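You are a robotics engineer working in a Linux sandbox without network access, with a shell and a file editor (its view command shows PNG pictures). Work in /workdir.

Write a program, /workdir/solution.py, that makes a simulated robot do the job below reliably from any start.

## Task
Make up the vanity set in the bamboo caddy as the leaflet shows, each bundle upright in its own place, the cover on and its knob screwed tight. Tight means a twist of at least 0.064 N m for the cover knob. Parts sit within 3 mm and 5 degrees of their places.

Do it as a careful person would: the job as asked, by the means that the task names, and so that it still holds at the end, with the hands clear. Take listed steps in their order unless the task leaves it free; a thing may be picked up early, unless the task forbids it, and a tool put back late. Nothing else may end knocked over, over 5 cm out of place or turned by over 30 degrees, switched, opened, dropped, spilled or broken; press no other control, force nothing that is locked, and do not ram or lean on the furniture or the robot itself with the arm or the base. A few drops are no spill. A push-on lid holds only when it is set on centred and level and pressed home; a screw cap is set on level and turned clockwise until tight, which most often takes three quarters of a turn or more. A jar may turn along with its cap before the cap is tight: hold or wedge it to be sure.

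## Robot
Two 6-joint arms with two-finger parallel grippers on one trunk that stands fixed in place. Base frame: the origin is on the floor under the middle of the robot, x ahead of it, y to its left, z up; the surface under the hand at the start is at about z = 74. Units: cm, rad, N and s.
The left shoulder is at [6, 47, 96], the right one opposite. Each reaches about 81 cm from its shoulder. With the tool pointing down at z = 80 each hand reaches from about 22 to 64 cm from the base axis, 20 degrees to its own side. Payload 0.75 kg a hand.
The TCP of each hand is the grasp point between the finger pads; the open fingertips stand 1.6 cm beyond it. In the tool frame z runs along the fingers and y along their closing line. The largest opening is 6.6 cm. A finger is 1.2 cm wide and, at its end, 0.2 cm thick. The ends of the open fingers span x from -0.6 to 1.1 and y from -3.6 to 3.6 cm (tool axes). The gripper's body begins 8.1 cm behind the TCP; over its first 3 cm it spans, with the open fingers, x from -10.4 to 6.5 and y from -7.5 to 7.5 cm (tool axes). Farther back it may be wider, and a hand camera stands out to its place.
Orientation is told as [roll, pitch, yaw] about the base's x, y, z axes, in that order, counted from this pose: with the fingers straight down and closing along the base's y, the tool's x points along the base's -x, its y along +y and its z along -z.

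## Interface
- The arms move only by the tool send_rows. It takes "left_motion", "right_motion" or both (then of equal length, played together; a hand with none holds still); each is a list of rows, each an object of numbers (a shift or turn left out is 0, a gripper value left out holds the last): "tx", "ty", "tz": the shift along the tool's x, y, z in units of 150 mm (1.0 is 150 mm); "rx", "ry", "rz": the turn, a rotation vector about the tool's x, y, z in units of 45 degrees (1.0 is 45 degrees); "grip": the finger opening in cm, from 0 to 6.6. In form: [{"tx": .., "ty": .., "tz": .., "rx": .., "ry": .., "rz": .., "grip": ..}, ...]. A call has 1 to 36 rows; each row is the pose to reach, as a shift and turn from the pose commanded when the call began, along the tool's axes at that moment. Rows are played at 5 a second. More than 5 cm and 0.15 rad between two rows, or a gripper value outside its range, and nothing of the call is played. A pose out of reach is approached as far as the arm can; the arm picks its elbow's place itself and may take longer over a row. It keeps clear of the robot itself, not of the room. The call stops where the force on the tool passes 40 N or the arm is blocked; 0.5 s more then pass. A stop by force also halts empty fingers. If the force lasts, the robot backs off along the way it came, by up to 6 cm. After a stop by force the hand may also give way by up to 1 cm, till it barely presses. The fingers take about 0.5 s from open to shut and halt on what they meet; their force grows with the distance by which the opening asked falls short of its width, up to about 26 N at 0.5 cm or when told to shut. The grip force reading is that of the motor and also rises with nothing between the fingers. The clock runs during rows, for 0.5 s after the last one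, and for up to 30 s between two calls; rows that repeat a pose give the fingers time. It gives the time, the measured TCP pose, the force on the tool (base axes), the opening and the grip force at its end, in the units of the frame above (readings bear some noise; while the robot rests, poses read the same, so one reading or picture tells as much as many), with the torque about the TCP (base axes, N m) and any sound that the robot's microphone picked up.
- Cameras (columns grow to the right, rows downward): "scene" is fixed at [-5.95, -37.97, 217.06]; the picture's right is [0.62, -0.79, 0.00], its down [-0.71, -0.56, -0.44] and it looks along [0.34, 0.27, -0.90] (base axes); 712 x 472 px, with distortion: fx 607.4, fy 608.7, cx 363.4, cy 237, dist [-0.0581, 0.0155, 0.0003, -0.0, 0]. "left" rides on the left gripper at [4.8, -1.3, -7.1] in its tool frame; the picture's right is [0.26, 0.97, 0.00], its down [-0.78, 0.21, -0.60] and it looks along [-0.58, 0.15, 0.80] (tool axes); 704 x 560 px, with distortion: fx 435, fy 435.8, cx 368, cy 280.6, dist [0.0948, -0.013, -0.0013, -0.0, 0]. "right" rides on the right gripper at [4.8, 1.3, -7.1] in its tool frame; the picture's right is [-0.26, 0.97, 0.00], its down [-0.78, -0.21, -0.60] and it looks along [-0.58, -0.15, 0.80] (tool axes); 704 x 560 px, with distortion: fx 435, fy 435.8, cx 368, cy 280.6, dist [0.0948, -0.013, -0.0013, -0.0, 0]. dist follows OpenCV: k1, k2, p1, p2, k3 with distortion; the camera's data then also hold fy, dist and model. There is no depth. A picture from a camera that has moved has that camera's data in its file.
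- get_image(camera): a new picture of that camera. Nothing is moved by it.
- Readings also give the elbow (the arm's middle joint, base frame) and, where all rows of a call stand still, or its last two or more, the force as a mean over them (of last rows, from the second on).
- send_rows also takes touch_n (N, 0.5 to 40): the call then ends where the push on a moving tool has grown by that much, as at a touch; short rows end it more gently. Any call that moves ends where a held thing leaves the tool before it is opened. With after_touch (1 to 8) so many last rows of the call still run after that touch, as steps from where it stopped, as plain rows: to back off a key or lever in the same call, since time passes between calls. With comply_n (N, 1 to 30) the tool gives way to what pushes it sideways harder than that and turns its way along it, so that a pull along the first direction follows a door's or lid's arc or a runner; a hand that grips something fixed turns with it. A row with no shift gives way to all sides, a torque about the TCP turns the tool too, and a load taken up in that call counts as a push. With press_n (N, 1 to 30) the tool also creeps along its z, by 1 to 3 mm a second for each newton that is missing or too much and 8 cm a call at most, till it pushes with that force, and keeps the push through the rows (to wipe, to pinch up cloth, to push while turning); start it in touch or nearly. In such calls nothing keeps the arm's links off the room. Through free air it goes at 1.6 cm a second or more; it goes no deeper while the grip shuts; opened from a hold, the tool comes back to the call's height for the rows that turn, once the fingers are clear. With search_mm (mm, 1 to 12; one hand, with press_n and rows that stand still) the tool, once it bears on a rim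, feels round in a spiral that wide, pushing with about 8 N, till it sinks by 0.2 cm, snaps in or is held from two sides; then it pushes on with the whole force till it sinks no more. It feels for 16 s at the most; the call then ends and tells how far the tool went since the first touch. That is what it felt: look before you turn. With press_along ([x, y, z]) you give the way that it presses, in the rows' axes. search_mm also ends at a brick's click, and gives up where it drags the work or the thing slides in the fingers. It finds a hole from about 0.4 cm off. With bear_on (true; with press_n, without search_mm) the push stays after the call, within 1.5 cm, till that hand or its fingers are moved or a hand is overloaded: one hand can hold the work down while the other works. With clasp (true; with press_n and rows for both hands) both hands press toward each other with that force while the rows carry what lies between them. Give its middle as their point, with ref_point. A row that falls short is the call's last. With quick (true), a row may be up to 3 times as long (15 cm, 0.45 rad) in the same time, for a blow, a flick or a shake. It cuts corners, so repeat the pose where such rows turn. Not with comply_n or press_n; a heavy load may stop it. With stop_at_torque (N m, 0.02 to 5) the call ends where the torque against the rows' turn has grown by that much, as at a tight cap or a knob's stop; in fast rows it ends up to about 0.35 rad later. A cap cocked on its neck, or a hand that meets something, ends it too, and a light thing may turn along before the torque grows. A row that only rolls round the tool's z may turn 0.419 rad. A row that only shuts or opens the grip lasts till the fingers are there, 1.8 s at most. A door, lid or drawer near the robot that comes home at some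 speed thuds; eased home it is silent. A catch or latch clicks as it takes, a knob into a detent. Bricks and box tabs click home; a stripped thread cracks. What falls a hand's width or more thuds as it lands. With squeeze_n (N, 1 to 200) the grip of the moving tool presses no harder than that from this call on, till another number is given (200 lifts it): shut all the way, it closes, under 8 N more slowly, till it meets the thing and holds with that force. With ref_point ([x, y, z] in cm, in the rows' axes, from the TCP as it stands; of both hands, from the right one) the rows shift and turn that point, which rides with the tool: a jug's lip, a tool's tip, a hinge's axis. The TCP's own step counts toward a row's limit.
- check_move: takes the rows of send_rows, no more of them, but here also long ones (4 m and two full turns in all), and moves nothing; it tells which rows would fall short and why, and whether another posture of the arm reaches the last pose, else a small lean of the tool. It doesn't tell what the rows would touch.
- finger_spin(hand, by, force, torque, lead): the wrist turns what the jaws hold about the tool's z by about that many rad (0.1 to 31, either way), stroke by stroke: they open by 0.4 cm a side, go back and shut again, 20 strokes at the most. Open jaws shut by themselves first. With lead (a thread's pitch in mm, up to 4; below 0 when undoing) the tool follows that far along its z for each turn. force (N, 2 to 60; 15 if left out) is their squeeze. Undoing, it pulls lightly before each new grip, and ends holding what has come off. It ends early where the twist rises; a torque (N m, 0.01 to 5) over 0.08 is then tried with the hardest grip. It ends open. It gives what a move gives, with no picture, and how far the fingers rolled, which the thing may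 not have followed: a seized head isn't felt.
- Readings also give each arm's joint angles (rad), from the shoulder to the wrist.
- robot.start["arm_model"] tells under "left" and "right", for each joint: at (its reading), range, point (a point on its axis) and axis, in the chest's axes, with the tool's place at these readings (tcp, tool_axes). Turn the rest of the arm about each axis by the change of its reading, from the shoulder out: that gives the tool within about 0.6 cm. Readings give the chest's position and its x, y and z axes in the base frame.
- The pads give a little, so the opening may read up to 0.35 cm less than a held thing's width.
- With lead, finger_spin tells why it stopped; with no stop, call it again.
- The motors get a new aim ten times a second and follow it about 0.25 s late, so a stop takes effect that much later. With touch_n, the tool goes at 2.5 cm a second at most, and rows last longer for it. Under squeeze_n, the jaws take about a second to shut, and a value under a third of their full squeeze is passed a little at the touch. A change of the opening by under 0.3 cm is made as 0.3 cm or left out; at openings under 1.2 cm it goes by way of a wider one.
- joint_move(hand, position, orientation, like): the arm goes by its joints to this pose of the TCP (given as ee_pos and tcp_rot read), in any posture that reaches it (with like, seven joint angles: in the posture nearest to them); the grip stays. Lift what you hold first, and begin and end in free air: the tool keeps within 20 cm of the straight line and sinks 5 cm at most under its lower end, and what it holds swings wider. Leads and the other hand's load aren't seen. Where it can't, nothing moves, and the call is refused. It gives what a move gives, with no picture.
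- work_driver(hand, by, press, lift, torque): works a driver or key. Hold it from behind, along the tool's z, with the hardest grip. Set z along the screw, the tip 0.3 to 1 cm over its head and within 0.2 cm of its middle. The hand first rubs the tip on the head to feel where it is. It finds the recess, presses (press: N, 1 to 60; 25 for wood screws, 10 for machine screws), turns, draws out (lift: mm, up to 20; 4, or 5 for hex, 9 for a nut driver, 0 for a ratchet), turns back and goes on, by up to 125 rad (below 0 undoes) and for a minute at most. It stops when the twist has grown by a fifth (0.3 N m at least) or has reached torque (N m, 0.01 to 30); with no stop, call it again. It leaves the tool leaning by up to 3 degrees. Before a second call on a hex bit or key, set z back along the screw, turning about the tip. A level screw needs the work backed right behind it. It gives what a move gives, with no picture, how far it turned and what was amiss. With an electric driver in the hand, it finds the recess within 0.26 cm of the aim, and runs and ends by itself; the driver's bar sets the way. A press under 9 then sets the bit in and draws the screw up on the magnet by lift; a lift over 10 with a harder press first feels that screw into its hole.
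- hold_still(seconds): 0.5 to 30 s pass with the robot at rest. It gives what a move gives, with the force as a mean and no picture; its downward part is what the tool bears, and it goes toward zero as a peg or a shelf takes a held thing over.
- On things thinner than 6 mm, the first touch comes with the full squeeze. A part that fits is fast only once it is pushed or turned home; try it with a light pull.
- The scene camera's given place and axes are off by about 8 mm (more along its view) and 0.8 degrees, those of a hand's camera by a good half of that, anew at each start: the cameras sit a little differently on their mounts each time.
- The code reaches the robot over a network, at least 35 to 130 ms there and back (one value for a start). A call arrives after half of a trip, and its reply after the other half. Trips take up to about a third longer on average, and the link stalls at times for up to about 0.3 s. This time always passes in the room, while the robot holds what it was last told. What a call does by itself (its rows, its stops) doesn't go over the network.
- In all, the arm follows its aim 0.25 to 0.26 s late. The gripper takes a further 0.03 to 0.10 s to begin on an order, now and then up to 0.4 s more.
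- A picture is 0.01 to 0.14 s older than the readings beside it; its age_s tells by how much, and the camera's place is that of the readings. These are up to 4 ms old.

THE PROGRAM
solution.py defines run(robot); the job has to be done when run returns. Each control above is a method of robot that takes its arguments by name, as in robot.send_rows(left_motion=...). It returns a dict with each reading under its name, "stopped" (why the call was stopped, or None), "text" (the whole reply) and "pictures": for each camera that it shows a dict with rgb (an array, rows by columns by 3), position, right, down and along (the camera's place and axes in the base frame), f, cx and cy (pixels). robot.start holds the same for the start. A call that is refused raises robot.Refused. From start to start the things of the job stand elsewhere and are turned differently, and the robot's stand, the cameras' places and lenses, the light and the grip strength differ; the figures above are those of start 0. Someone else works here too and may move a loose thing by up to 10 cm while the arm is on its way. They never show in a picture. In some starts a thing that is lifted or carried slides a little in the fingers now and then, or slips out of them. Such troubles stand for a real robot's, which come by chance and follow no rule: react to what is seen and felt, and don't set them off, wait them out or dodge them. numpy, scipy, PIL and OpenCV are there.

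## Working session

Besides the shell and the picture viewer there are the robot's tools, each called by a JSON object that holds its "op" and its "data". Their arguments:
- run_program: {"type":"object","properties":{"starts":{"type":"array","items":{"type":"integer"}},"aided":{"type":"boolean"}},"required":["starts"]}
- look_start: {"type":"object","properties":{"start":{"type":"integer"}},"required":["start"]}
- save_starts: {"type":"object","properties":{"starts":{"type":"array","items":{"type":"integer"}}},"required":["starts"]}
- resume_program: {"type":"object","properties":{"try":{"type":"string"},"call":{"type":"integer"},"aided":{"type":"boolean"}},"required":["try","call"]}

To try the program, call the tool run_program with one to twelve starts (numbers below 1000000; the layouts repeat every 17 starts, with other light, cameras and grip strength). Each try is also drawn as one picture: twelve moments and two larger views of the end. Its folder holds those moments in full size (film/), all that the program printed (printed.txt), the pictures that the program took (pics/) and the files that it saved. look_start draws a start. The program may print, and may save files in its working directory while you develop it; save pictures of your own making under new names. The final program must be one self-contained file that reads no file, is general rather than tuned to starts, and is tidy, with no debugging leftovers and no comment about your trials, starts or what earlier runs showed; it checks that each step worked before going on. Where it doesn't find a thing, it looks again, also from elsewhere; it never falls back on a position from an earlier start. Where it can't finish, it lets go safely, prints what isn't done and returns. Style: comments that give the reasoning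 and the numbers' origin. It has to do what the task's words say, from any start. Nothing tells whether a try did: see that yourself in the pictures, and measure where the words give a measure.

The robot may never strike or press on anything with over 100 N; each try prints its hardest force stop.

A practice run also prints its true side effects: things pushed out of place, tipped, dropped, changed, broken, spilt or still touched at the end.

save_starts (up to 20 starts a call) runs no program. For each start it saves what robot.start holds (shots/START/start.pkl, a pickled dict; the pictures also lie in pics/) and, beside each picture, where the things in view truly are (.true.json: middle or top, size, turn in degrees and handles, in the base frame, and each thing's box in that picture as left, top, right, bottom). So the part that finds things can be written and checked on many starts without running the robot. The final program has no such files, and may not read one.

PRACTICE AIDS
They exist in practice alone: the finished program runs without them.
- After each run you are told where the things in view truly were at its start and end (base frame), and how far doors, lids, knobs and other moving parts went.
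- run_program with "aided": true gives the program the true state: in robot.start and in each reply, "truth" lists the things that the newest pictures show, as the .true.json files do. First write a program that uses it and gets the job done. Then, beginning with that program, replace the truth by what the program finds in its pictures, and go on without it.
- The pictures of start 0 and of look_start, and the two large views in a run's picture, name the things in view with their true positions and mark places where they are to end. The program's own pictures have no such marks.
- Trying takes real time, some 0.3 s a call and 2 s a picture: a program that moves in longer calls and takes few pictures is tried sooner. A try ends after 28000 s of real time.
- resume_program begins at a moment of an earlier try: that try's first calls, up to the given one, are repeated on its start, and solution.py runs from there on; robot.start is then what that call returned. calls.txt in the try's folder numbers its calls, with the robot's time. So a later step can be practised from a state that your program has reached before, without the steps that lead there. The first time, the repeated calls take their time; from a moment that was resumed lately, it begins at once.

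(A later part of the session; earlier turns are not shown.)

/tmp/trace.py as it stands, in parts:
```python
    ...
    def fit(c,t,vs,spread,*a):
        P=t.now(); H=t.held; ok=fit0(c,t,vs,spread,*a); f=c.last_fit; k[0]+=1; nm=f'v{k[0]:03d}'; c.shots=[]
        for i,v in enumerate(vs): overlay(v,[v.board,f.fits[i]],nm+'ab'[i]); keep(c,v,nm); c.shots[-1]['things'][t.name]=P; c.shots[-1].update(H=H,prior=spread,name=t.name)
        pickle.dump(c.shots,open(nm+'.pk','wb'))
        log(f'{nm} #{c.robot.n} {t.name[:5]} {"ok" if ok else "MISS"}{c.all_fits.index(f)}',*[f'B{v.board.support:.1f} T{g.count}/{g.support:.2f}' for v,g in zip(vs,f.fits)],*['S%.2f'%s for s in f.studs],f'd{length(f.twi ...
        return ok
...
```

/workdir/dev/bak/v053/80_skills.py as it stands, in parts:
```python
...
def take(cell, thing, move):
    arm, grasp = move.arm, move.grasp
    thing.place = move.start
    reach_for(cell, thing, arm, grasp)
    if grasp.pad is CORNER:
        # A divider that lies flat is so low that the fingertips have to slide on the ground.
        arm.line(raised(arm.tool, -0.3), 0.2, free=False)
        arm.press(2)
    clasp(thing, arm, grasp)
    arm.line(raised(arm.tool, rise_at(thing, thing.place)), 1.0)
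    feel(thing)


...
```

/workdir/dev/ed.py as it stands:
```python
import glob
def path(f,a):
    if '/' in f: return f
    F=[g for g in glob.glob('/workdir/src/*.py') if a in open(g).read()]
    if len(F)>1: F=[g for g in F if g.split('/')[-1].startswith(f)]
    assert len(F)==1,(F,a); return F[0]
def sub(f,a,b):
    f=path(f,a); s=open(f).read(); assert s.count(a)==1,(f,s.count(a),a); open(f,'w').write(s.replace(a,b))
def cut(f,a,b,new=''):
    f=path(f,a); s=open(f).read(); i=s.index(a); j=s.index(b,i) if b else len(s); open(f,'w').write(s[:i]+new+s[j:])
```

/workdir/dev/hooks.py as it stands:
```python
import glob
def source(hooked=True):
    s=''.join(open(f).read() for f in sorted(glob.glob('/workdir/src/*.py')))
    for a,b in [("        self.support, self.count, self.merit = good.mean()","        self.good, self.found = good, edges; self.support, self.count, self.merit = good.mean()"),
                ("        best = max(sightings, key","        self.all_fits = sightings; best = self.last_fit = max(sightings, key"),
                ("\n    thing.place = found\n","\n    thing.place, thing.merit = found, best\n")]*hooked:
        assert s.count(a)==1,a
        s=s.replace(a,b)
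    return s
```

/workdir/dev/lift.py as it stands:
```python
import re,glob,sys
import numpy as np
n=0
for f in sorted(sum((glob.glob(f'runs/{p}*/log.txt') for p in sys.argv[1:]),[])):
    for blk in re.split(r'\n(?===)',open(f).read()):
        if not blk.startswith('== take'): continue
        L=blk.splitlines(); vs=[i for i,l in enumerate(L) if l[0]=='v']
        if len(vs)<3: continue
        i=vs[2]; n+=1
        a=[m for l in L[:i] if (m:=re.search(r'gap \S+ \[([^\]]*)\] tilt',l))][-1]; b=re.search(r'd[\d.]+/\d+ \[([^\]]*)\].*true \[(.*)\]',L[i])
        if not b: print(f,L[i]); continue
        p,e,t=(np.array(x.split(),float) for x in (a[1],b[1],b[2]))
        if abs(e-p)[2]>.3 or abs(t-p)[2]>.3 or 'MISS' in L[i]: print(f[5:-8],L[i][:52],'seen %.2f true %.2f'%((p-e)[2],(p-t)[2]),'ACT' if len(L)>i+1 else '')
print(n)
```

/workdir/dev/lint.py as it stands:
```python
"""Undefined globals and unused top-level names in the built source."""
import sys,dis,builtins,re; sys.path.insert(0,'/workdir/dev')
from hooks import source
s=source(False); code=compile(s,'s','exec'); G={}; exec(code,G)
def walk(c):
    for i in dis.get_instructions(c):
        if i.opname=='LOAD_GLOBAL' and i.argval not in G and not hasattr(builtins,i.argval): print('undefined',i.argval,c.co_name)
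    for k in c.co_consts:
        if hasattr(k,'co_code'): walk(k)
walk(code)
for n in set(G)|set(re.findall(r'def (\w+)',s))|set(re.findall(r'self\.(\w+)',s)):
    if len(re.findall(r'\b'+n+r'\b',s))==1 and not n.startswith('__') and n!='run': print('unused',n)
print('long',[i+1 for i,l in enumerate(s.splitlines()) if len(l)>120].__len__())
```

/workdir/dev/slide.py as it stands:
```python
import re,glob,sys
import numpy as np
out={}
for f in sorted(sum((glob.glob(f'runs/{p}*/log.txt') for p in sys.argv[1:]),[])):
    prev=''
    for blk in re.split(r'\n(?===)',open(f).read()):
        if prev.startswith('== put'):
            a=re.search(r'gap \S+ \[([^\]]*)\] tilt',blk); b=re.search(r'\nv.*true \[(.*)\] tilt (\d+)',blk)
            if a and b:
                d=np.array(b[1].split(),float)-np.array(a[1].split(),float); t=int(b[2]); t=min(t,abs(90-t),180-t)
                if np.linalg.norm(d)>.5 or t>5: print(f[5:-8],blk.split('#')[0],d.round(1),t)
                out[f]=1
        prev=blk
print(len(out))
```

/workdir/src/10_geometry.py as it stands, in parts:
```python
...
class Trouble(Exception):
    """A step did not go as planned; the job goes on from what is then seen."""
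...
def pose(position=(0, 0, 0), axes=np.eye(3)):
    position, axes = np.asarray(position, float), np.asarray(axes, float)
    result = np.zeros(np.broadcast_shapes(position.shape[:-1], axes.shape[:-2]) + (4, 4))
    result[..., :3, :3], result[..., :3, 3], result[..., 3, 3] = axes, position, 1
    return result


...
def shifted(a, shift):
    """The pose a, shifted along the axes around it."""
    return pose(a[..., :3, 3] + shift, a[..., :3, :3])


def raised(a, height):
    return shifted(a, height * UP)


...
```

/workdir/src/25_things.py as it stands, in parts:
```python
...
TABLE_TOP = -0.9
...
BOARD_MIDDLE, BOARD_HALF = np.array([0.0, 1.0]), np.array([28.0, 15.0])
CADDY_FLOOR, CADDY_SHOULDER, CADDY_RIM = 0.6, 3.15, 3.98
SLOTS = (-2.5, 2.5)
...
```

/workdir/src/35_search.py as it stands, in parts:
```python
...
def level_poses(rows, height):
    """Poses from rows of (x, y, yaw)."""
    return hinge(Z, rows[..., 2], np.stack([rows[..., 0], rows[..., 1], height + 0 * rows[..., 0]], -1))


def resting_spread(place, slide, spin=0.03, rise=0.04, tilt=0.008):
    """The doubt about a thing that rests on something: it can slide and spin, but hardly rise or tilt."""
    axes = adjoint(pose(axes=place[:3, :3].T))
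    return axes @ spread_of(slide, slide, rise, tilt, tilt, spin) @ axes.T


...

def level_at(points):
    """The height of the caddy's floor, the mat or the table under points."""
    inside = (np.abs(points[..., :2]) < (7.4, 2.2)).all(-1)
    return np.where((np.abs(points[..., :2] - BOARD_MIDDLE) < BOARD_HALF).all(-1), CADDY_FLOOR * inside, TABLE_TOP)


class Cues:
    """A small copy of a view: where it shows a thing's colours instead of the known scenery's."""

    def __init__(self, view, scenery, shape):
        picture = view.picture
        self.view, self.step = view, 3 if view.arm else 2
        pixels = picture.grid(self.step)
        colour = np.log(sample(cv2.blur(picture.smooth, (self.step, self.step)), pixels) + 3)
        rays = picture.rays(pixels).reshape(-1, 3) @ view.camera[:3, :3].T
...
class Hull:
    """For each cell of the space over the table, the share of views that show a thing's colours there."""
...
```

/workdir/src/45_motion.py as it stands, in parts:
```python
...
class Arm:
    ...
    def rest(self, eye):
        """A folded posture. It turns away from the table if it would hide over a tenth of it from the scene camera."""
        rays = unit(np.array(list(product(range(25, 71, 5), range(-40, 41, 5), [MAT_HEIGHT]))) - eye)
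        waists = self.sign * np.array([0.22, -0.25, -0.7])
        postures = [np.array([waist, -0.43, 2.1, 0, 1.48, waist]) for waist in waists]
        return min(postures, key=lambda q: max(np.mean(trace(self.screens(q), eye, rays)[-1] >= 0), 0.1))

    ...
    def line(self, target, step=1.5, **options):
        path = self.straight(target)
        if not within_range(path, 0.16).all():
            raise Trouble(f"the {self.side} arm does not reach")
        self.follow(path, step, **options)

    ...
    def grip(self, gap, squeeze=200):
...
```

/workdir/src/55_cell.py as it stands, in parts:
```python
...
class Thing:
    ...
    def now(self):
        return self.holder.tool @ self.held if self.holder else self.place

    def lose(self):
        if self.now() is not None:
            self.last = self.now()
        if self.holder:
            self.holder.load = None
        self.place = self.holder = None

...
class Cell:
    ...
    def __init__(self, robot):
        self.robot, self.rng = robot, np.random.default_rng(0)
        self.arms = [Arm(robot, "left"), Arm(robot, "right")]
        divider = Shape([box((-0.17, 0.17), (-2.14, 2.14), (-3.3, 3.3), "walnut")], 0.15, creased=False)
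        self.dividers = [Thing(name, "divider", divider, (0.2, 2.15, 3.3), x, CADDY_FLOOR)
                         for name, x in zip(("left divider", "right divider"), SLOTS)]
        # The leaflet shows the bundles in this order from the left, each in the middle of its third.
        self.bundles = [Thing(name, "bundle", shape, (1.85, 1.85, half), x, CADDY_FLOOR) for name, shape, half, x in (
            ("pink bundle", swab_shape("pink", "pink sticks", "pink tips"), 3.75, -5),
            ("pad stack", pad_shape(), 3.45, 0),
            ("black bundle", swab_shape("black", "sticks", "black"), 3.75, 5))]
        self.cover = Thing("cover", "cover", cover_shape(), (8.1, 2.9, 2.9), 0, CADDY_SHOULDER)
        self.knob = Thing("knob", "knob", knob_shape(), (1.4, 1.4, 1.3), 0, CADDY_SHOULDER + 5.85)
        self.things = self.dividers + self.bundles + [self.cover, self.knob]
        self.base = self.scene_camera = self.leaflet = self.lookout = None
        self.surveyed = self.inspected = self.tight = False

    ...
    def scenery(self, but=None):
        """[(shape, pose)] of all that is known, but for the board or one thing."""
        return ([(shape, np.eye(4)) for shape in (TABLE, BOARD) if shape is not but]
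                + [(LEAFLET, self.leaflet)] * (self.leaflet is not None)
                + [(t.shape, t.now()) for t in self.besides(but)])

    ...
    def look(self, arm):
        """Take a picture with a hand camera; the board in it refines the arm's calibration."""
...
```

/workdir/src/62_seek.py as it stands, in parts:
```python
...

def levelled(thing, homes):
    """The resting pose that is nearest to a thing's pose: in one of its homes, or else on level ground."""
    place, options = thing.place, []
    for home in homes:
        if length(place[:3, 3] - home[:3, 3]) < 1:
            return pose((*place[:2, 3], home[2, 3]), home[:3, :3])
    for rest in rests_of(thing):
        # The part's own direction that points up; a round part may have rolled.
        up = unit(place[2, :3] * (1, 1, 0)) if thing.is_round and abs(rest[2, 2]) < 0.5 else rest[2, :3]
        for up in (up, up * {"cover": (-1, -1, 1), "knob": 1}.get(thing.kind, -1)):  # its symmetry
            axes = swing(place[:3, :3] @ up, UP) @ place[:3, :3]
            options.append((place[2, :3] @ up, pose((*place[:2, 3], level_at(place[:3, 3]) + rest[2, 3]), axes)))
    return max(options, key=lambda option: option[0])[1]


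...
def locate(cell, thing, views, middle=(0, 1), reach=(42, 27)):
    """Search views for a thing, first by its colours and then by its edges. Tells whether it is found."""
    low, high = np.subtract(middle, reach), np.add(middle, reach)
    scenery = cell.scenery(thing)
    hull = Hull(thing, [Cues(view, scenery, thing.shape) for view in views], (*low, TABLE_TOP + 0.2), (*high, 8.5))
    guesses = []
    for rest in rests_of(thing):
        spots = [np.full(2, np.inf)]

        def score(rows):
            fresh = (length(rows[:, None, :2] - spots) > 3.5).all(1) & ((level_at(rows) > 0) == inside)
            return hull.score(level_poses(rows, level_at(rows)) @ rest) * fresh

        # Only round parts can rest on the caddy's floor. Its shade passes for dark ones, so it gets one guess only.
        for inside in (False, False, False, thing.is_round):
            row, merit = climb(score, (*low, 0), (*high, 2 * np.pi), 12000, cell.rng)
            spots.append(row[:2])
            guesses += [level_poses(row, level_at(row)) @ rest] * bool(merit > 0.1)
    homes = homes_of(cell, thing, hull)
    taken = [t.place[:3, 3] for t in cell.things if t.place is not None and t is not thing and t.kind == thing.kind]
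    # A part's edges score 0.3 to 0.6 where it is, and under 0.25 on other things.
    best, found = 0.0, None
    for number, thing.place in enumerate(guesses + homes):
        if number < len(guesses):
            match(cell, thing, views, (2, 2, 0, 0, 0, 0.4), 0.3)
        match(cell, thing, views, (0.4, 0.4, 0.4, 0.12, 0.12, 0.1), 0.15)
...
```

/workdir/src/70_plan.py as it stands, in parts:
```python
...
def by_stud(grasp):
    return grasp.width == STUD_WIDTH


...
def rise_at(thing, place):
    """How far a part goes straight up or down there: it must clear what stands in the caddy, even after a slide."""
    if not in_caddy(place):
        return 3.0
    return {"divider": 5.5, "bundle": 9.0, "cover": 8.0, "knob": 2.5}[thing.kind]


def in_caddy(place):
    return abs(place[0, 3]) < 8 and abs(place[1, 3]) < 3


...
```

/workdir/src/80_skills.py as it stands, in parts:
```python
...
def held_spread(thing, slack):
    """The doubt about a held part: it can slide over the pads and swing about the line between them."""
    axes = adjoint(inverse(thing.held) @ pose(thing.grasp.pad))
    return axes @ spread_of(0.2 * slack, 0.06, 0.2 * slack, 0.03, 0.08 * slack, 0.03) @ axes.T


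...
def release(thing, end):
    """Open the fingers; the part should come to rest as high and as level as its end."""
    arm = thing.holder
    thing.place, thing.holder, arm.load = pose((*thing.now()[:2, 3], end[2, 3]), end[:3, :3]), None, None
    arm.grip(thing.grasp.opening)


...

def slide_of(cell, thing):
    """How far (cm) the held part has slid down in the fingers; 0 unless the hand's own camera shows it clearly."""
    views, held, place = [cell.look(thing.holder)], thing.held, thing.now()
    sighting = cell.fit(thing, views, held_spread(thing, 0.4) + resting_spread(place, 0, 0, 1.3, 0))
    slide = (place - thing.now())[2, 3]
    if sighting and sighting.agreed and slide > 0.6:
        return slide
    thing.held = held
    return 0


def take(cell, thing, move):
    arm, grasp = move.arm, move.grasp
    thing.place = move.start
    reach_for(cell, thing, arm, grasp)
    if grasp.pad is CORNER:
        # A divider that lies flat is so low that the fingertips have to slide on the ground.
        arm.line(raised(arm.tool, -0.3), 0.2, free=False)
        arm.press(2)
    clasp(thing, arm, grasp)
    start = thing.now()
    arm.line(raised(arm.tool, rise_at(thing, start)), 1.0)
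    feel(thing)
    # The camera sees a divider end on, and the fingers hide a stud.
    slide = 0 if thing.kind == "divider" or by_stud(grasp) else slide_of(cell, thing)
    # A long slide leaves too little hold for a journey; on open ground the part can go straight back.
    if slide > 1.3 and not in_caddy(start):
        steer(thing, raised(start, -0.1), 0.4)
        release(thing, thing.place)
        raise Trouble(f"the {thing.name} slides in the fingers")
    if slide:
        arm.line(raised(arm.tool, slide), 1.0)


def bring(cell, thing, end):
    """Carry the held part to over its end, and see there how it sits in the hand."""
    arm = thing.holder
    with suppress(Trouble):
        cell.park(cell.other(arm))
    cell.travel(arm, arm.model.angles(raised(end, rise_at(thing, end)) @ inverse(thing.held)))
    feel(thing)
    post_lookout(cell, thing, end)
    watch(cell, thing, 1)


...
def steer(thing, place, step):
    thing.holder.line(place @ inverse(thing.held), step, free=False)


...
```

{"op": "run_program", "data": {"starts": [170071,170072,170073,170074,170075,170076,170077,170078,170079,170080,170081,170082], "aided": true}}

```text
start 170071: the program ran to its end; ended at 915 s after 477 calls; force stops 0; side effects: none; picture: runs/059_start170071/film.png
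truly, at the start (base frame, cm): divider middle [49.3, -13.7, 78.5], turned -87.0 degrees; divider middle [49.6, -19.7, 78.5], turned -87.0 degrees; pink swab bundle middle [30.6, 12.2, 78.6], turned 175.0 degrees; blue banded pad stack middle [57.4, 17.7, 78.3], turned 51.0 degrees; black swab bundle middle [46.4, 17.7, 78.6], turned -122.0 degrees; clear cover middle [53.9, 1.6, 78.3], turned -87.0 degrees; cover knob middle [31.9, -15.0, 76.2], turned 95.0 degrees; bamboo caddy middle [43.4, 1.0, 76.9], turned -87.0 degrees; vanity set kitting board middle [44.4, 1.1, 75.2], turned -87.0 degrees
truly, at the end (base frame, cm): divider middle [43.3, 3.5, 78.8], turned -87.0 degrees; divider middle [43.6, -1.5, 78.8], turned -87.0 degrees; pink swab bundle middle [43.2, 6.0, 79.2], turned 39.0 degrees; blue banded pad stack middle [43.3, 1.2, 78.9], turned 30.0 degrees; black swab bundle middle [43.6, -3.8, 79.2], turned 102.0 degrees; clear cover middle [43.4, 1.1, 81.5], turned -88.0 degrees; cover knob middle [43.4, 1.1, 85.2], turned 33.0 degrees
The vanity set is made up.
['pin -0,1/39', 'blu -2,-1/30', 'bla -2,-1/102']
calls 477 robot 915s real 2167s cpu 88 {'send_rows': 1719, 'get_image': 165}

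start 170072: the program ran to its end; ended at 1070 s after 550 calls; force stops 0; side effects: none; picture: runs/059_start170072/film.png
truly, at the start (base frame, cm): divider middle [49.6, -22.0, 78.5], turned -94.0 degrees; divider middle [49.1, -27.9, 78.5], turned -94.0 degrees; pink swab bundle middle [43.6, 16.3, 78.6], turned 67.0 degrees; blue banded pad stack middle [57.1, 8.2, 78.3], turned 138.0 degrees; black swab bundle middle [32.2, -13.0, 78.6], turned -31.0 degrees; clear cover middle [60.6, -7.3, 78.3], turned -75.0 degrees; cover knob middle [34.3, -2.3, 76.2], turned -131.0 degrees; bamboo caddy middle [45.7, -6.6, 76.9], turned -94.0 degrees; vanity set kitting board middle [46.7, -6.7, 75.2], turned -94.0 degrees
truly, at the end (base frame, cm): divider middle [45.8, -4.1, 78.8], turned -94.0 degrees; divider middle [45.5, -9.1, 78.8], turned 86.0 degrees; pink swab bundle middle [45.9, -1.8, 79.2], turned 76.0 degrees; blue banded pad stack middle [45.5, -6.7, 78.9], turned -87.0 degrees; black swab bundle middle [45.2, -11.7, 79.2], turned 5.0 degrees; clear cover middle [45.7, -6.6, 81.5], turned -95.0 degrees; cover knob middle [45.7, -6.6, 85.2], turned -126.0 degrees
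the knob does not go on the stud
The vanity set is made up.
['pin 2,-1/76', 'blu 1,-2/-87', 'bla 1,-1/5']
calls 550 robot 1070s real 2397s cpu 100 {'send_rows': 1903, 'get_image': 191}

start 170073: the program ran to its end; ended at 922 s after 465 calls; force stops 0; side effects: none; picture: runs/059_start170073/film.png
truly, at the start (base frame, cm): divider middle [51.0, -10.0, 78.5], turned -91.0 degrees; divider middle [51.0, -16.0, 78.5], turned -91.0 degrees; pink swab bundle middle [36.2, 0.3, 78.6], turned -135.0 degrees; blue banded pad stack middle [59.7, 25.1, 78.3], turned 17.0 degrees; black swab bundle middle [36.0, 29.6, 78.6], turned 80.0 degrees; clear cover middle [61.0, 8.4, 78.3], turned 123.0 degrees; cover knob middle [31.1, 23.2, 75.3], turned -15.0 degrees; bamboo caddy middle [46.2, 5.1, 76.9], turned -91.0 degrees; vanity set kitting board middle [47.2, 5.1, 75.2], turned -91.0 degrees
truly, at the end (base frame, cm): divider middle [46.3, 7.7, 78.8], turned -91.0 degrees; divider middle [46.2, 2.7, 78.8], turned -91.0 degrees; pink swab bundle middle [46.4, 10.1, 79.2], turned -167.0 degrees; blue banded pad stack middle [46.1, 5.2, 78.9], turned -43.0 degrees; black swab bundle middle [46.0, 0.1, 79.2], turned 104.0 degrees; clear cover middle [46.2, 5.1, 81.5], turned 88.0 degrees; cover knob middle [46.2, 5.1, 85.2], turned 74.0 degrees
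the cover slides in the fingers
The vanity set is made up.
['pin -0,1/-167', 'blu -1,-1/-43', 'bla 0,-1/104']
calls 465 robot 922s real 2141s cpu 90 {'send_rows': 1688, 'get_image': 171}

start 170074: the program ran to its end; ended at 1174 s after 575 calls; force stops 0; side effects: none; picture: runs/059_start170074/film.png
truly, at the start (base frame, cm): divider middle [49.3, -13.1, 78.5], turned -88.0 degrees; divider middle [49.5, -19.1, 78.5], turned -88.0 degrees; pink swab bundle middle [37.8, 36.3, 75.8], turned -174.0 degrees; blue banded pad stack middle [64.8, -1.7, 77.4], turned -84.0 degrees; black swab bundle middle [33.4, 19.7, 78.6], turned -41.0 degrees; clear cover middle [59.3, 11.5, 78.3], turned -115.0 degrees; cover knob middle [41.7, -22.4, 76.2], turned -21.0 degrees; bamboo caddy middle [43.8, 1.7, 76.9], turned -88.0 degrees; vanity set kitting board middle [44.8, 1.8, 75.2], turned -88.0 degrees
truly, at the end (base frame, cm): divider middle [43.7, 4.2, 78.8], turned -88.0 degrees; divider middle [43.9, -0.8, 78.8], turned -88.0 degrees; pink swab bundle middle [43.7, 6.8, 79.2], turned 58.0 degrees; blue banded pad stack middle [43.8, 1.8, 78.9], turned 1.0 degrees; black swab bundle middle [44.0, -3.3, 79.2], turned 1.0 degrees; clear cover middle [43.8, 1.8, 81.5], turned -89.0 degrees; cover knob middle [43.8, 1.8, 85.2], turned -61.0 degrees
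stopped in row 6 (left hand): the held thing left the tool; the commanded pose is now the measured one
the knob does not go on the stud
The vanity set is made up.
['pin -1,1/58', 'blu -1,0/1', 'bla 0,0/1']
calls 575 robot 1174s real 2534s cpu 114 {'send_rows': 2006, 'get_image': 225}

start 170075: the program ran to its end; ended at 951 s after 453 calls; force stops 0; side effects: none; picture: runs/059_start170075/film.png
truly, at the start (base frame, cm): divider middle [49.5, -20.6, 78.5], turned -86.0 degrees; divider middle [49.9, -26.6, 78.5], turned -86.0 degrees; pink swab bundle middle [33.9, -0.9, 78.6], turned -73.0 degrees; blue banded pad stack middle [59.7, -19.0, 78.3], turned 70.0 degrees; black swab bundle middle [38.2, -21.5, 78.6], turned 96.0 degrees; clear cover middle [55.2, -1.7, 78.3], turned -94.0 degrees; cover knob middle [48.6, -31.4, 76.2], turned 12.0 degrees; bamboo caddy middle [43.6, -6.0, 76.9], turned -86.0 degrees; vanity set kitting board middle [44.6, -5.9, 75.2], turned -86.0 degrees
truly, at the end (base frame, cm): divider middle [43.4, -3.5, 78.8], turned 94.0 degrees; divider middle [43.7, -8.5, 78.8], turned -86.0 degrees; pink swab bundle middle [43.3, -1.0, 79.2], turned -145.0 degrees; blue banded pad stack middle [43.6, -6.1, 78.9], turned 143.0 degrees; black swab bundle middle [44.0, -11.1, 79.2], turned -159.0 degrees; clear cover middle [43.5, -6.1, 81.5], turned -87.0 degrees; cover knob middle [43.5, -6.1, 85.2], turned -25.0 degrees
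The vanity set is made up.
['pin -0,1/-145', 'blu 1,1/143', 'bla 1,1/-159']
calls 453 robot 951s real 2167s cpu 91 {'send_rows': 1702, 'get_image': 181}

start 170076: the program ran to its end; ended at 1046 s after 507 calls; force stops 0; side effects: none; picture: runs/059_start170076/film.png
truly, at the start (base frame, cm): divider middle [52.2, -3.2, 78.5], turned -84.0 degrees; divider middle [52.8, -9.1, 78.5], turned -84.0 degrees; pink swab bundle middle [24.5, 19.5, 75.8], turned -86.0 degrees; blue banded pad stack middle [53.3, 45.7, 75.9], turned -172.0 degrees; black swab bundle middle [37.2, 6.6, 78.6], turned 40.0 degrees; clear cover middle [60.4, -15.2, 78.1], turned 180.0 degrees; cover knob middle [46.9, -6.4, 76.2], turned -137.0 degrees; bamboo caddy middle [45.7, 11.2, 76.9], turned -84.0 degrees; vanity set kitting board middle [46.7, 11.3, 75.2], turned -84.0 degrees
truly, at the end (base frame, cm): divider middle [45.4, 13.7, 78.8], turned -84.0 degrees; divider middle [45.9, 8.7, 78.8], turned -84.0 degrees; pink swab bundle middle [45.1, 16.2, 79.2], turned 128.0 degrees; blue banded pad stack middle [45.7, 11.2, 78.9], turned 152.0 degrees; black swab bundle middle [46.1, 6.3, 79.2], turned 21.0 degrees; clear cover middle [45.7, 11.2, 81.5], turned -85.0 degrees; cover knob middle [45.7, 11.2, 85.2], turned 141.0 degrees; bamboo caddy middle [45.7, 11.2, 76.9], turned -84.0 degrees
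the right divider catches
The vanity set is made up.
['pin -0,-1/128', 'blu 0,0/152', 'bla -1,-1/21']
calls 507 robot 1046s real 2322s cpu 94 {'send_rows': 1845, 'get_image': 188}

start 170077: the program ran to its end; ended at 1207 s after 620 calls; force stops 0; side effects: none; picture: runs/059_start170077/film.png
truly, at the start (base frame, cm): divider middle [55.9, -20.7, 78.5], turned -91.0 degrees; divider middle [55.8, -26.7, 78.5], turned -91.0 degrees; pink swab bundle middle [42.0, 1.2, 78.6], turned -118.0 degrees; blue banded pad stack middle [62.8, 12.1, 78.3], turned -87.0 degrees; black swab bundle middle [54.2, 20.5, 78.6], turned -91.0 degrees; clear cover middle [61.0, -9.5, 78.3], turned 99.0 degrees; cover knob middle [45.5, -17.3, 76.2], turned 13.0 degrees; bamboo caddy middle [51.2, -5.6, 76.9], turned -91.0 degrees; vanity set kitting board middle [52.2, -5.7, 75.2], turned -91.0 degrees
truly, at the end (base frame, cm): divider middle [51.3, -3.2, 78.8], turned -92.0 degrees; divider middle [51.1, -8.1, 78.8], turned -92.0 degrees; pink swab bundle middle [51.4, -0.7, 79.2], turned -179.0 degrees; blue banded pad stack middle [51.2, -5.8, 78.9], turned -103.0 degrees; black swab bundle middle [51.0, -10.6, 79.2], turned 172.0 degrees; clear cover middle [51.2, -5.7, 81.5], turned 88.0 degrees; cover knob middle [51.2, -5.7, 85.2], turned -2.0 degrees
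the knob does not go on the stud
The vanity set is made up.
['pin 1,1/-179', 'blu 2,0/-103', 'bla 0,-1/172']
calls 620 robot 1207s real 2743s cpu 115 {'send_rows': 2181, 'get_image': 241}

start 170078: the program ran to its end; ended at 1035 s after 520 calls; force stops 0; side effects: none; picture: runs/059_start170078/film.png
truly, at the start (base frame, cm): divider middle [52.7, -23.9, 78.5], turned -95.0 degrees; divider middle [52.1, -29.9, 78.5], turned -95.0 degrees; pink swab bundle middle [47.6, 26.3, 75.8], turned 179.0 degrees; blue banded pad stack middle [59.7, 12.8, 78.3], turned -26.0 degrees; black swab bundle middle [42.9, 9.8, 78.6], turned -157.0 degrees; clear cover middle [62.8, -16.8, 78.3], turned -117.0 degrees; cover knob middle [35.7, -19.2, 76.2], turned -93.0 degrees; bamboo caddy middle [49.0, -8.5, 76.9], turned -95.0 degrees; vanity set kitting board middle [50.0, -8.6, 75.2], turned -95.0 degrees
truly, at the end (base frame, cm): divider middle [49.2, -6.0, 78.8], turned -96.0 degrees; divider middle [48.8, -11.0, 78.8], turned -96.0 degrees; pink swab bundle middle [49.5, -3.6, 79.2], turned 27.0 degrees; blue banded pad stack middle [48.9, -8.7, 78.9], turned -6.0 degrees; black swab bundle middle [48.7, -13.6, 79.2], turned -129.0 degrees; clear cover middle [49.0, -8.6, 81.5], turned -96.0 degrees; cover knob middle [49.0, -8.6, 85.2], turned 14.0 degrees
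The vanity set is made up.
['pin 1,1/27', 'blu 2,-1/-6', 'bla 1,1/-129']
calls 520 robot 1035s real 2399s cpu 96 {'send_rows': 1918, 'get_image': 195}

start 170079: the program ran to its end; ended at 964 s after 501 calls; force stops 0; side effects: none; picture: runs/059_start170079/film.png
truly, at the start (base frame, cm): divider middle [48.9, -12.0, 78.5], turned -87.0 degrees; divider middle [49.2, -18.0, 78.5], turned -87.0 degrees; pink swab bundle middle [42.2, 24.8, 78.6], turned -74.0 degrees; blue banded pad stack middle [59.9, -13.4, 78.3], turned -122.0 degrees; black swab bundle middle [30.8, -0.1, 78.6], turned 131.0 degrees; clear cover middle [55.4, 16.9, 78.3], turned -68.0 degrees; cover knob middle [45.7, -26.8, 75.3], turned 143.0 degrees; bamboo caddy middle [43.1, 2.7, 76.9], turned -87.0 degrees; vanity set kitting board middle [44.1, 2.7, 75.2], turned -87.0 degrees
truly, at the end (base frame, cm): divider middle [43.0, 5.2, 78.8], turned -87.0 degrees; divider middle [43.3, 0.2, 78.8], turned -87.0 degrees; pink swab bundle middle [42.8, 7.7, 79.2], turned 44.0 degrees; blue banded pad stack middle [43.1, 2.6, 78.9], turned -60.0 degrees; black swab bundle middle [43.5, -2.2, 79.2], turned 158.0 degrees; clear cover middle [43.1, 2.8, 81.5], turned -88.0 degrees; cover knob middle [43.1, 2.8, 85.2], turned 85.0 degrees
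the right divider catches
The vanity set is made up.
['pin -0,-0/44', 'blu 1,-0/-60', 'bla -1,1/158']
calls 501 robot 964s real 2248s cpu 95 {'send_rows': 1802, 'get_image': 198}

start 170080: the program ran to its end; ended at 1126 s after 584 calls; force stops 0; side effects: none; picture: runs/059_start170080/film.png
truly, at the start (base frame, cm): divider middle [59.2, -20.5, 78.5], turned -87.0 degrees; divider middle [59.5, -26.5, 78.5], turned -87.0 degrees; pink swab bundle middle [32.5, 4.1, 75.8], turned 90.0 degrees; blue banded pad stack middle [71.9, 14.2, 77.4], turned 82.0 degrees; black swab bundle middle [45.8, -7.6, 78.6], turned -136.0 degrees; clear cover middle [65.5, -5.9, 78.3], turned -114.0 degrees; cover knob middle [40.9, 10.9, 76.2], turned 64.0 degrees; bamboo caddy middle [53.5, -5.7, 76.9], turned -87.0 degrees; vanity set kitting board middle [54.5, -5.7, 75.2], turned -87.0 degrees
truly, at the end (base frame, cm): divider middle [53.5, -3.2, 78.8], turned -88.0 degrees; divider middle [53.6, -8.2, 78.8], turned -88.0 degrees; pink swab bundle middle [53.4, -0.8, 79.2], turned -145.0 degrees; blue banded pad stack middle [53.5, -5.8, 78.9], turned 36.0 degrees; black swab bundle middle [53.6, -10.7, 79.2], turned -38.0 degrees; clear cover middle [53.5, -5.7, 81.5], turned -88.0 degrees; cover knob middle [53.5, -5.7, 85.2], turned 69.0 degrees
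the left divider catches
The vanity set is made up.
['pin 1,2/-145', 'blu 1,-0/36', 'bla -0,-2/-38']
calls 584 robot 1126s real 2568s cpu 104 {'send_rows': 2043, 'get_image': 221}

start 170081: the program ran to its end; ended at 912 s after 444 calls; force stops 0; side effects: none; picture: runs/059_start170081/film.png
truly, at the start (base frame, cm): divider middle [46.1, -7.8, 78.5], turned -93.0 degrees; divider middle [45.8, -13.8, 78.5], turned -93.0 degrees; pink swab bundle middle [43.5, 25.8, 78.6], turned 172.0 degrees; blue banded pad stack middle [53.6, 19.8, 78.3], turned 100.0 degrees; black swab bundle middle [29.7, 21.5, 78.6], turned -13.0 degrees; clear cover middle [56.8, -9.7, 78.3], turned 62.0 degrees; cover knob middle [34.1, 10.9, 76.2], turned 179.0 degrees; bamboo caddy middle [41.8, 7.4, 76.9], turned -93.0 degrees; vanity set kitting board middle [42.8, 7.3, 75.2], turned -93.0 degrees
truly, at the end (base frame, cm): divider middle [41.9, 9.9, 78.8], turned -93.0 degrees; divider middle [41.6, 4.8, 78.8], turned -93.0 degrees; pink swab bundle middle [42.1, 12.5, 79.2], turned 2.0 degrees; blue banded pad stack middle [41.8, 7.4, 78.9], turned 159.0 degrees; black swab bundle middle [41.4, 2.3, 79.2], turned 98.0 degrees; clear cover middle [41.8, 7.3, 81.5], turned 87.0 degrees; cover knob middle [41.8, 7.3, 85.2], turned 57.0 degrees
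The vanity set is made up.
['pin -1,0/2', 'blu 0,0/159', 'bla 1,-1/98']
calls 444 robot 912s real 2087s cpu 87 {'send_rows': 1642, 'get_image': 155}

start 170082: the program ran to its end; ended at 1116 s after 541 calls; force stops 0; side effects: none; picture: runs/059_start170082/film.png
truly, at the start (base frame, cm): divider middle [44.7, -6.6, 78.5], turned -87.0 degrees; divider middle [45.0, -12.6, 78.5], turned -87.0 degrees; pink swab bundle middle [39.6, 29.0, 78.6], turned -53.0 degrees; blue banded pad stack middle [61.0, 9.2, 75.8], turned -83.0 degrees; black swab bundle middle [29.6, 24.4, 78.6], turned 107.0 degrees; clear cover middle [49.4, 8.7, 78.3], turned -87.0 degrees; cover knob middle [38.3, -8.1, 76.2], turned -106.0 degrees; bamboo caddy middle [38.9, 8.2, 76.9], turned -87.0 degrees; vanity set kitting board middle [39.9, 8.2, 75.2], turned -87.0 degrees; vanity set leaflet middle [75.4, 7.3, 87.3], turned -89.0 degrees
truly, at the end (base frame, cm): divider middle [38.8, 10.7, 78.8], turned -87.0 degrees; divider middle [39.1, 5.7, 78.8], turned -88.0 degrees; pink swab bundle middle [38.7, 13.2, 79.2], turned -127.0 degrees; blue banded pad stack middle [38.9, 8.1, 78.9], turned 34.0 degrees; black swab bundle middle [39.2, 3.1, 79.2], turned -25.0 degrees; clear cover middle [38.9, 8.2, 81.5], turned -88.0 degrees; cover knob middle [38.9, 8.2, 85.2], turned -158.0 degrees; bamboo caddy middle [38.9, 8.2, 76.9], turned -87.0 degrees
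The vanity set is made up.
['pin -0,1/-127', 'blu 1,-0/34', 'bla 1,0/-25']
calls 541 robot 1116s real 2439s cpu 112 {'send_rows': 1929, 'get_image': 205}
```

```bash
cd /workdir; python3 dev/lift.py 059; python3 dev/slide.py 059; for s in 72 74 77; do grep -B14 -A1 "does not go on the stud" runs/059_start1700$s/log.txt | cut -c1-185; echo; done
```

```text
059_start170072 v039 #230 black ok1 B0.8 T174/0.49 d1.30/1 [  7.41 - seen -1.29 true -0.22 
059_start170073 v046 #259 cover ok1 B0.9 T74/0.92 S0.27 d2.60/1 [-3. seen 2.60 true 2.65 ACT
059_start170074 v025 #161 pad s ok1 B0.7 T119/0.86 d0.29/1 [ 4.1  20 seen -0.23 true -0.33 
059_start170078 v035 #201 pad s ok1 B0.9 T160/0.71 d0.30/1 [-5.98 -7 seen -0.30 true -0.37 
059_start170079 v041 #231 black ok1 B0.8 T163/0.57 d0.45/1 [  2.17 - seen 0.44 true 0.26 
059_start170081 v025 #162 pad s ok0 B0.9 T158/0.67 d0.26/1 [-13.17   seen -0.26 true -0.47 
72
059_start170079 == plan right divider  [ 0.2  0.  -1.1] 1
12
     #335 r n17 q2 1.10 lag[  6   8  28 -25  -6   4] F[-4. -4.  1.] M0.0 gap 2.68 [-0.07 -0.07 13.  ] tilt(0.2,-0.2) yaw -14.9 
     #336 l n21 q2 0.99 lag[ 9 -5  7 -2  4  0] F[-6.  4. -2.] M0.02 gap 6.60 [-19.72   0.73  25.95] 
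v065 #338 knob ok0 B0.6 T95/0.68 B0.7 T157/0.50 d0.16/1 [ 0.08 -0.11 13.04] tilt(0.3,-0.0) yaw -15.5 | true [ 0.11 -0.09 13.  ] tilt 0 yaw -6
== start_knob knob #338 t605
     #339 r n6 q2 1.11 lag[  4   7  16 -19  -4   6] F[-2. -1.  0.] M-0.04 gap 2.68 [ 0.16  0.02 11.8 ] tilt(0.1,0.1) yaw -15.3 
     #340 r n3 q2 1.11 lag[ -7   7  31 -19  -9   5] F[-5. -4.  0.] M-0.05 gap 2.68 [ 0.01  0.01 11.81] tilt(0.3,-0.1) yaw -15.1 
v066 #342 knob ok2 B0.6 T156/0.55 B0.6 T92/0.68 d0.03/1 [-0.01  0.02 11.79] tilt(-0.4,0.0) yaw -15.4 | true [ 0.1   0.01 11.8 ] tilt 0 yaw -6
     #343 r n3 q2 1.13 lag[  6  33  17 -27  -6   9] F[ 5.  5. -1.] M0.0 gap 2.68 [ 0.02 -0.11 11.66] tilt(-0.0,-0.1) yaw -15.1 
     #344 r n3 q2 1.12 lag[  5  11  22 -24  -2   5] F[-4. -4. -1.] M-0.05 gap 2.68 [-0.02 -0.01 11.69] tilt(-0.0,0.0) yaw -14.9 
     #345 r n8 q2 1.13 lag[  5   5   4 -24   0   5] F[0. 1. 5.] M-0.01 gap 2.66 [-0.13  0.14 11.1 ] tilt(0.4,-0.4) yaw -14.9 
     #346 r n2 q2 1.13 lag[ -3   4   7 -17  -5   3] F[0. 1. 2.] M0.0 gap 2.66 [-0.08  0.09 11.09] tilt(0.2,-0.3) yaw -14.9 
v067 #348 knob ok2 B0.6 T154/0.54 B0.6 T98/0.70 d0.07/2 [-0.05  0.09 11.16] tilt(1.1,1.3) yaw -15.1 | true [-0.01  0.1  11.1 ] tilt 2 yaw -3
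     #349 r n7 q2 1.10 lag[ -3  37  25 -24  -8  -3] F[-0.  0. -2.] M0.02 gap 2.66 [-0.06  0.15 12.71] tilt(1.1,1.1) yaw -14.9 
     #352 r n6 q2 1.08 lag[ -3  39  18 -23   0   5] F[ 1. -0. -3.] M-0.06 gap 2.66 [-0.08  0.19 13.81] tilt(1.0,1.1) yaw -15.2 
!! the knob does not go on the stud
v068 #354 knob ok1 B0.6 T98/0.69 B0.7 T153/0.59 d0.00/1 [-0.07  0.19 13.81] tilt(1.8,1.0) yaw -15.4 | true [-0.01  0.2  13.8 ] tilt 2 yaw -3

     #378 r n3 q2 0.99 lag[  2   3  29 -26 -10   6] F[-2. -1.  1.] M-0.06 gap 2.70 [-0.15 -0.13 11.66] tilt(0.5,-0.2) yaw -44.9 
     #379 r n3 q2 0.99 lag[  3   3  30 -24 -12   6] F[-2. -1.  1.] M-0.08 gap 2.70 [-0.09 -0.06 11.66] tilt(0.3,-0.4) yaw -44.8 
     #380 r n3 q2 0.99 lag[  3   3  31 -30 -13   6] F[-1. -1. -0.] M-0.02 gap 2.70 [-0.08 -0.08 11.66] tilt(0.3,-0.3) yaw -44.8 
v069 #382 knob ok2 B0.8 T162/0.64 B0.5 T99/0.82 d0.00/0 [-0.07 -0.07 11.65] tilt(0.4,-0.5) yaw -45.0 | true [-0.1  0.  11.6] tilt 1 yaw 23
     #383 r n3 q2 0.99 lag[  2   0  35 -31 -10   7] F[-4. -5.  0.] M-0.06 gap 2.70 [ 0.08 -0.1  11.6 ] tilt(0.1,-0.2) yaw -44.9 
     #384 r n3 q2 0.99 lag[  2  -1  36 -31 -11   7] F[-2. -2.  1.] M-0.03 gap 2.70 [ 0.08 -0.1  11.6 ] tilt(0.1,-0.2) yaw -44.9 
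     #385 r n3 q2 0.99 lag[  2  -1  37 -31 -11   7] F[-1. -2.  0.] M0.0 gap 2.70 [ 0.08 -0.1  11.6 ] tilt(0.1,-0.2) yaw -44.9 
     #386 r n3 q2 0.99 lag[  2  -2  38 -29 -12   7] F[-2. -3. -0.] M0.01 gap 2.70 [ 0.06 -0.13 11.6 ] tilt(0.2,-0.1) yaw -44.9 
     #387 r n3 q2 0.99 lag[  2  -2  39 -29 -13   7] F[-3. -3.  0.] M-0.02 gap 2.70 [ 0.06 -0.13 11.6 ] tilt(0.2,-0.1) yaw -44.9 
     #388 r n8 q2 0.98 lag[ -1  -2  17 -24   1  -3] F[-2. -1.  2.] M0.03 gap 2.70 [-0.17  0.18 11.27] tilt(0.8,-0.3) yaw -45.1 
     #389 r n2 q2 0.99 lag[ -4  -1  10 -31 -17   3] F[3. 5. 7.] M-0.01 gap 2.70 [-0.2  0.2 11.1] tilt(1.0,-0.4) yaw -45.1 
v070 #391 knob ok1 B0.8 T92/0.83 B0.6 T169/0.67 d0.19/2 [-0.24  0.23 11.27] tilt(-0.6,0.2) yaw -45.4 | true [-0.19  0.21 11.3 ] tilt 0 yaw 24
     #392 r n7 q2 0.96 lag[ -4  37  17 -28   7   8] F[ 1.  0. -2.] M0.0 gap 2.67 [-0.18  0.16 12.59] tilt(-0.8,0.6) yaw -45.6 
     #395 r n6 q2 0.95 lag[ -4  27  36 -28 -11   8] F[-0.  1. -2.] M0.0 gap 2.67 [-0.12  0.12 13.54] tilt(-0.7,0.5) yaw -45.6 
!! the knob does not go on the stud
v071 #397 knob ok2 B0.8 T161/0.69 B0.8 T104/0.80 d0.09/2 [-0.16  0.14 13.62] tilt(1.0,-1.3) yaw -46.1 | true [-0.19  0.21 13.6 ] tilt 2 yaw 26

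     #425 r n3 q2 1.02 lag[  3  -2 -10  -3   8   1] F[-0.  0.  1.] M-0.01 gap 2.66 [ 0.01 -0.09 11.72] tilt(-0.1,-0.1) yaw -44.8 
     #426 r n3 q2 1.02 lag[ 2 -2  5  4  7 -9] F[-4. -4.  0.] M0.02 gap 2.66 [-0.01 -0.16 11.71] tilt(0.1,0.2) yaw -44.9 
     #427 r n3 q2 1.02 lag[ 2  0  2  6  7 -6] F[-5. -4. -1.] M0.05 gap 2.66 [-0.01 -0.08 11.69] tilt(0.0,0.1) yaw -45.1 
v082 #429 knob ok0 B0.7 T76/0.76 B0.7 T166/0.63 d0.01/0 [-0.01 -0.07 11.69] tilt(0.2,0.3) yaw -45.1 | true [ 0.   0.  11.7] tilt 0 yaw 60
     #430 r n3 q2 1.01 lag[ 2  2 -4 10 15 -8] F[-5. -5. -0.] M0.02 gap 2.66 [-0.08 -0.01 11.71] tilt(0.2,0.2) yaw -45.1 
     #431 r n3 q2 1.01 lag[  2  28 -19  -2  11  -1] F[ 4.  4. -1.] M0.05 gap 2.66 [ 0.07  0.17 11.66] tilt(-0.1,-0.3) yaw -45.3 
     #432 r n3 q2 1.02 lag[  2  28 -17   0  16   1] F[ 2.  2. -0.] M-0.05 gap 2.66 [ 0.09 -0.02 11.55] tilt(-0.3,0.2) yaw -44.9 
     #433 r n3 q2 1.02 lag[  2  25 -10   4  10  -8] F[ 2.  2. -2.] M0.01 gap 2.66 [ 0.05 -0.09 11.53] tilt(0.0,0.2) yaw -45.0 
     #434 r n3 q2 1.02 lag[ 2 -1  1  4  2 -5] F[-2. -1.  1.] M0.03 gap 2.66 [-0.09  0.15 11.73] tilt(0.4,-0.4) yaw -45.1 
     #435 r n8 q2 1.03 lag[  2  -5 -20   1   4   5] F[2. 2. 5.] M-0.05 gap 2.66 [-0.15  0.3  11.14] tilt(0.6,-0.8) yaw -45.1 
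     #436 r n2 q2 1.03 lag[ -1  -6 -17   2  -3  -2] F[4. 4. 7.] M0.03 gap 2.66 [-0.18  0.33 11.1 ] tilt(0.7,-0.9) yaw -45.1 
v083 #438 knob ok2 B0.7 T166/0.64 B0.7 T66/0.86 d0.15/8 [-0.16  0.3  11.25] tilt(-4.3,5.7) yaw -45.2 | true [-0.11  0.4  11.3 ] tilt 7 yaw 59
     #439 r n7 q2 1.00 lag[-1 36 -8  0 14 -2] F[-0. -2. -2.] M-0.01 gap 2.66 [-0.13  0.34 12.46] tilt(-4.6,5.9) yaw -45.2 
     #442 r n6 q2 0.99 lag[-1 29  9  2  0 -2] F[ 1. -0. -2.] M0.0 gap 2.66 [-0.1   0.26 13.12] tilt(-4.6,6.1) yaw -45.2 
!! the knob does not go on the stud
v084 #444 knob ok0 B0.7 T76/0.83 B0.7 T166/0.66 d0.02/0 [-0.1   0.27 13.14] tilt(-4.6,6.3) yaw -45.4 | true [-0.11  0.4  13.2 ] tilt 7 yaw 59
```

```bash
cd /workdir && cat dev/fin.py | head -20; python3 dev/fin.py 059; grep -B8 -A3 "held thing left" runs/059_start170074/log.txt | cut -c1-185
```

```text
import re,sys,glob,numpy as np
np.set_printoptions(precision=2,suppress=True,linewidth=200)
E=[];T=[];F=[]
for d in sorted(sum([glob.glob(f'/workdir/runs/{p}*') for p in sys.argv[1:]],[])):
    L=open(d+'/log.txt').read(); m=re.findall(r"'\w+ (-?\d+),(-?\d+)/",open(d+'/printed.txt').read())
    if len(m)<3 or 'made up' not in L: continue
    def est(part): return [10*(np.array(re.findall(nm+r'.* d[\d.]+/\d+ \[(.*?)\]',part)[-1].split(),float)[:2]-(x,0)) for nm,x in (('pink',-5),('pad s',0),('black',5))]
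    P=[p.split('== advance')[0] for p in L.split('== inspect')[1:]]
    E.append(est(P[-1])); F.append(est(P[-3])); T.append(np.array(m,float))
E,T,F=map(np.array,(E,T,F)); print(len(E))
for n,v in (('true',T),('est last',E),('est open',F),('last-true',E-T),('open-true',F-T),('last-open',E-F)): print(n,v.mean(0).ravel(),v.std(0).ravel())
12
true [ 0.25  0.58  0.42 -0.33  0.08 -0.42] [0.83 0.86 1.19 0.75 0.95 0.95]
est last [-0.16  0.37  0.31  0.15  0.34  0.09] [0.8  0.66 1.08 0.51 0.71 0.87]
est open [-0.23  0.3   0.32  0.02  0.16  0.09] [0.56 0.49 0.79 0.49 0.5  0.89]
last-true [-0.41 -0.22 -0.11  0.48  0.26  0.51] [0.39 0.57 0.48 0.39 0.49 0.6 ]
open-true [-0.48 -0.28 -0.1   0.35  0.07  0.51] [0.47 0.62 0.6  0.87 0.68 0.65]
last-open [ 0.07  0.07 -0.01  0.13  0.18  0.  ] [0.33 0.48 0.38 0.61 0.37 0.51]
     #298 l n7 q2 0.81 lag[  6  44 -15  -6  16   4] F[ 1. -0. -4.] M-0.01 gap 0.49 [-9.26 15.66  5.11] tilt(0.3,0.3) yaw -26.2 
== put cover #298 t568
== plan cover #298 t568
  -> left 5.4 w0.58 19d 20d stop [-18.    7.5   2.9] tilt(0.0,0.0) yaw -30.0
     #299 l n12 q2 1.60 lag[-2 26 -8 -8  3 -3] F[ 4. -3. -2.] M0.06 gap 0.49 [-17.98   7.47   5.6 ] tilt(-0.1,0.3) yaw -29.7 
     #300 r n35 q2 1.35 lag[ -8  11  15 -22  -8  -5] F[-3. -3.  1.] M0.01 gap 6.61 [-2.15  6.53 16.57] 
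v054 #302 cover ok0 B0.9 T195/0.78 B0.6 T120/0.78 S0.00 S0.00 d0.09/0 [-18.03   7.4    5.58] tilt(-0.4,0.1) yaw -29.9 | true [-17.95   7.53   5.6 ] tilt 1 yaw -30
== set_down cover #302 t580
     #303 l n6 q2 1.61 lag[0 0 0 0 0 0] F[-0. -1. -1.] M0.08 gap 0.00 [-17.93   7.53   3.78] tilt(-0.2,-0.4) yaw -30.3 stopped in row 6 (left hand): the held thing left the tool; the co
!! stopped in row 6 (left hand): the held thing left the tool; the commanded pose is now the measured one
== recover  #303 t584
     #304 l n3 q2 1.61 lag[ 0  0  0 -3  0  0] F[ 0. -1. -0.] M0.04 gap 1.51 [-17.96   7.47   7.99] 
     #305 l n13 q2 1.66 lag[-5 11  4 -3 -8  9] F[ 3. -1. -1.] M-0.02 gap 1.51 [-19.77   5.62  15.36] 
```

```bash
cd /workdir && export OMP_NUM_THREADS=1 OPENBLAS_NUM_THREADS=1 && python3 - <<'E'
import sys; sys.path.insert(0,'dev')
from ed import *
cut('80','def slide_of(','def take(','''def check_slide(cell, cover, start):
    """The smooth cover can slide by more than a journey leaves room for. Then it goes back, or is lifted higher."""
    arm = cover.holder
    views, held, place = [cell.look(arm)], cover.held, cover.now()
    sighting = cell.fit(cover, views, held_spread(cover, 0.4) + resting_spread(place, 0, 0, 1.3, 0))
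    slide = (place - cover.now())[2, 3]
    if not (sighting and sighting.agreed and slide > 0.6):
        cover.held = held
    elif slide < 1.3 or in_caddy(start):
        arm.line(raised(arm.tool, slide), 1.0)
    else:
        steer(cover, raised(start, -0.1), 0.4)
        release(cover, start)
        raise Trouble("the cover slides in the fingers")


''')
cut('80','    # The camera sees a divider end on','def bring(','''    if thing is cell.cover and not by_stud(grasp):
        check_slide(cell, thing, thing.place)


''')
sub('80','''    start = thing.now()
    arm.line(raised(arm.tool, rise_at(thing, start)), 1.0)''','''    arm.line(raised(arm.tool, rise_at(thing, thing.place)), 1.0)''')
cut('35','def level_at(','class Cues','''def level_at(points, floor=CADDY_FLOOR):
    """The height of the mat or the table under points; within the caddy's walls, that of a floor."""
    inside = (np.abs(points[..., :2]) < (7.4, 2.2)).all(-1)
    return np.where((np.abs(points[..., :2] - BOARD_MIDDLE) < BOARD_HALF).all(-1), floor * inside, TABLE_TOP)


''')
sub('62','def levelled(thing, homes):','def levelled(thing, homes, floor):')
sub('62','''    place, options = thing.place, []
''','''    place, level, options = thing.place, level_at(thing.place[:3, 3], floor), []
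''')
sub('62','pose((*place[:2, 3], level_at(place[:3, 3]) + rest[2, 3]), axes)','pose((*place[:2, 3], level + rest[2, 3]), axes)')
sub('62','levelled(thing, homes)\n','levelled(thing, homes, floor)\n')
sub('62','''    scenery = cell.scenery(thing)
    hull = Hull(thing, [Cues(view, scenery, thing.shape) for view in views], (*low, TABLE_TOP + 0.2), (*high, 8.5))
''','''    scenery, top = cell.scenery(thing), thing.goal[2, 3] + thing.half[2] + 1.3
    hull = Hull(thing, [Cues(view, scenery, thing.shape) for view in views], (*low, TABLE_TOP + 0.2), (*high, top))
    floor = COVER_TOP if thing is cell.knob and cell.covered else CADDY_FLOOR
''')
sub('62','level_poses(rows, level_at(rows)) @ rest','level_poses(rows, level_at(rows, floor)) @ rest')
sub('62','level_poses(row, level_at(row)) @ rest','level_poses(row, level_at(row, floor)) @ rest')
sub('25','CADDY_FLOOR, CADDY_SHOULDER, CADDY_RIM = 0.6, 3.15, 3.98','CADDY_FLOOR, CADDY_SHOULDER, CADDY_RIM, COVER_TOP = 0.6, 3.15, 3.98, 9.0')
sub('55','0, CADDY_SHOULDER + 5.85)','0, COVER_TOP)')
E
python3 dev/lint.py; grep -B1 "== plan knob" runs/059_start170071/log.txt | head -3
cat > /tmp/hook.py <<'E'
K=[0]; sk0=start_knob; sar0=seen_at_rest
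def start_knob(c,t,goal):
    K[0]+=1
    if K[0]==1:
        steer(t,shifted(goal,np.array([4,0.3,1.2])),.8); t.holder.grip(4.6); raise Trouble('test drop')
    sk0(c,t,goal)
def seen_at_rest(c,t,arm):
    if t is c.knob and K[0]==2: K[0]+=1; c.cover.lose(); return None
    return sar0(c,t,arm)
E
```

```text
long 0
== advance  #283 t484
== plan knob #283 t484
--
```

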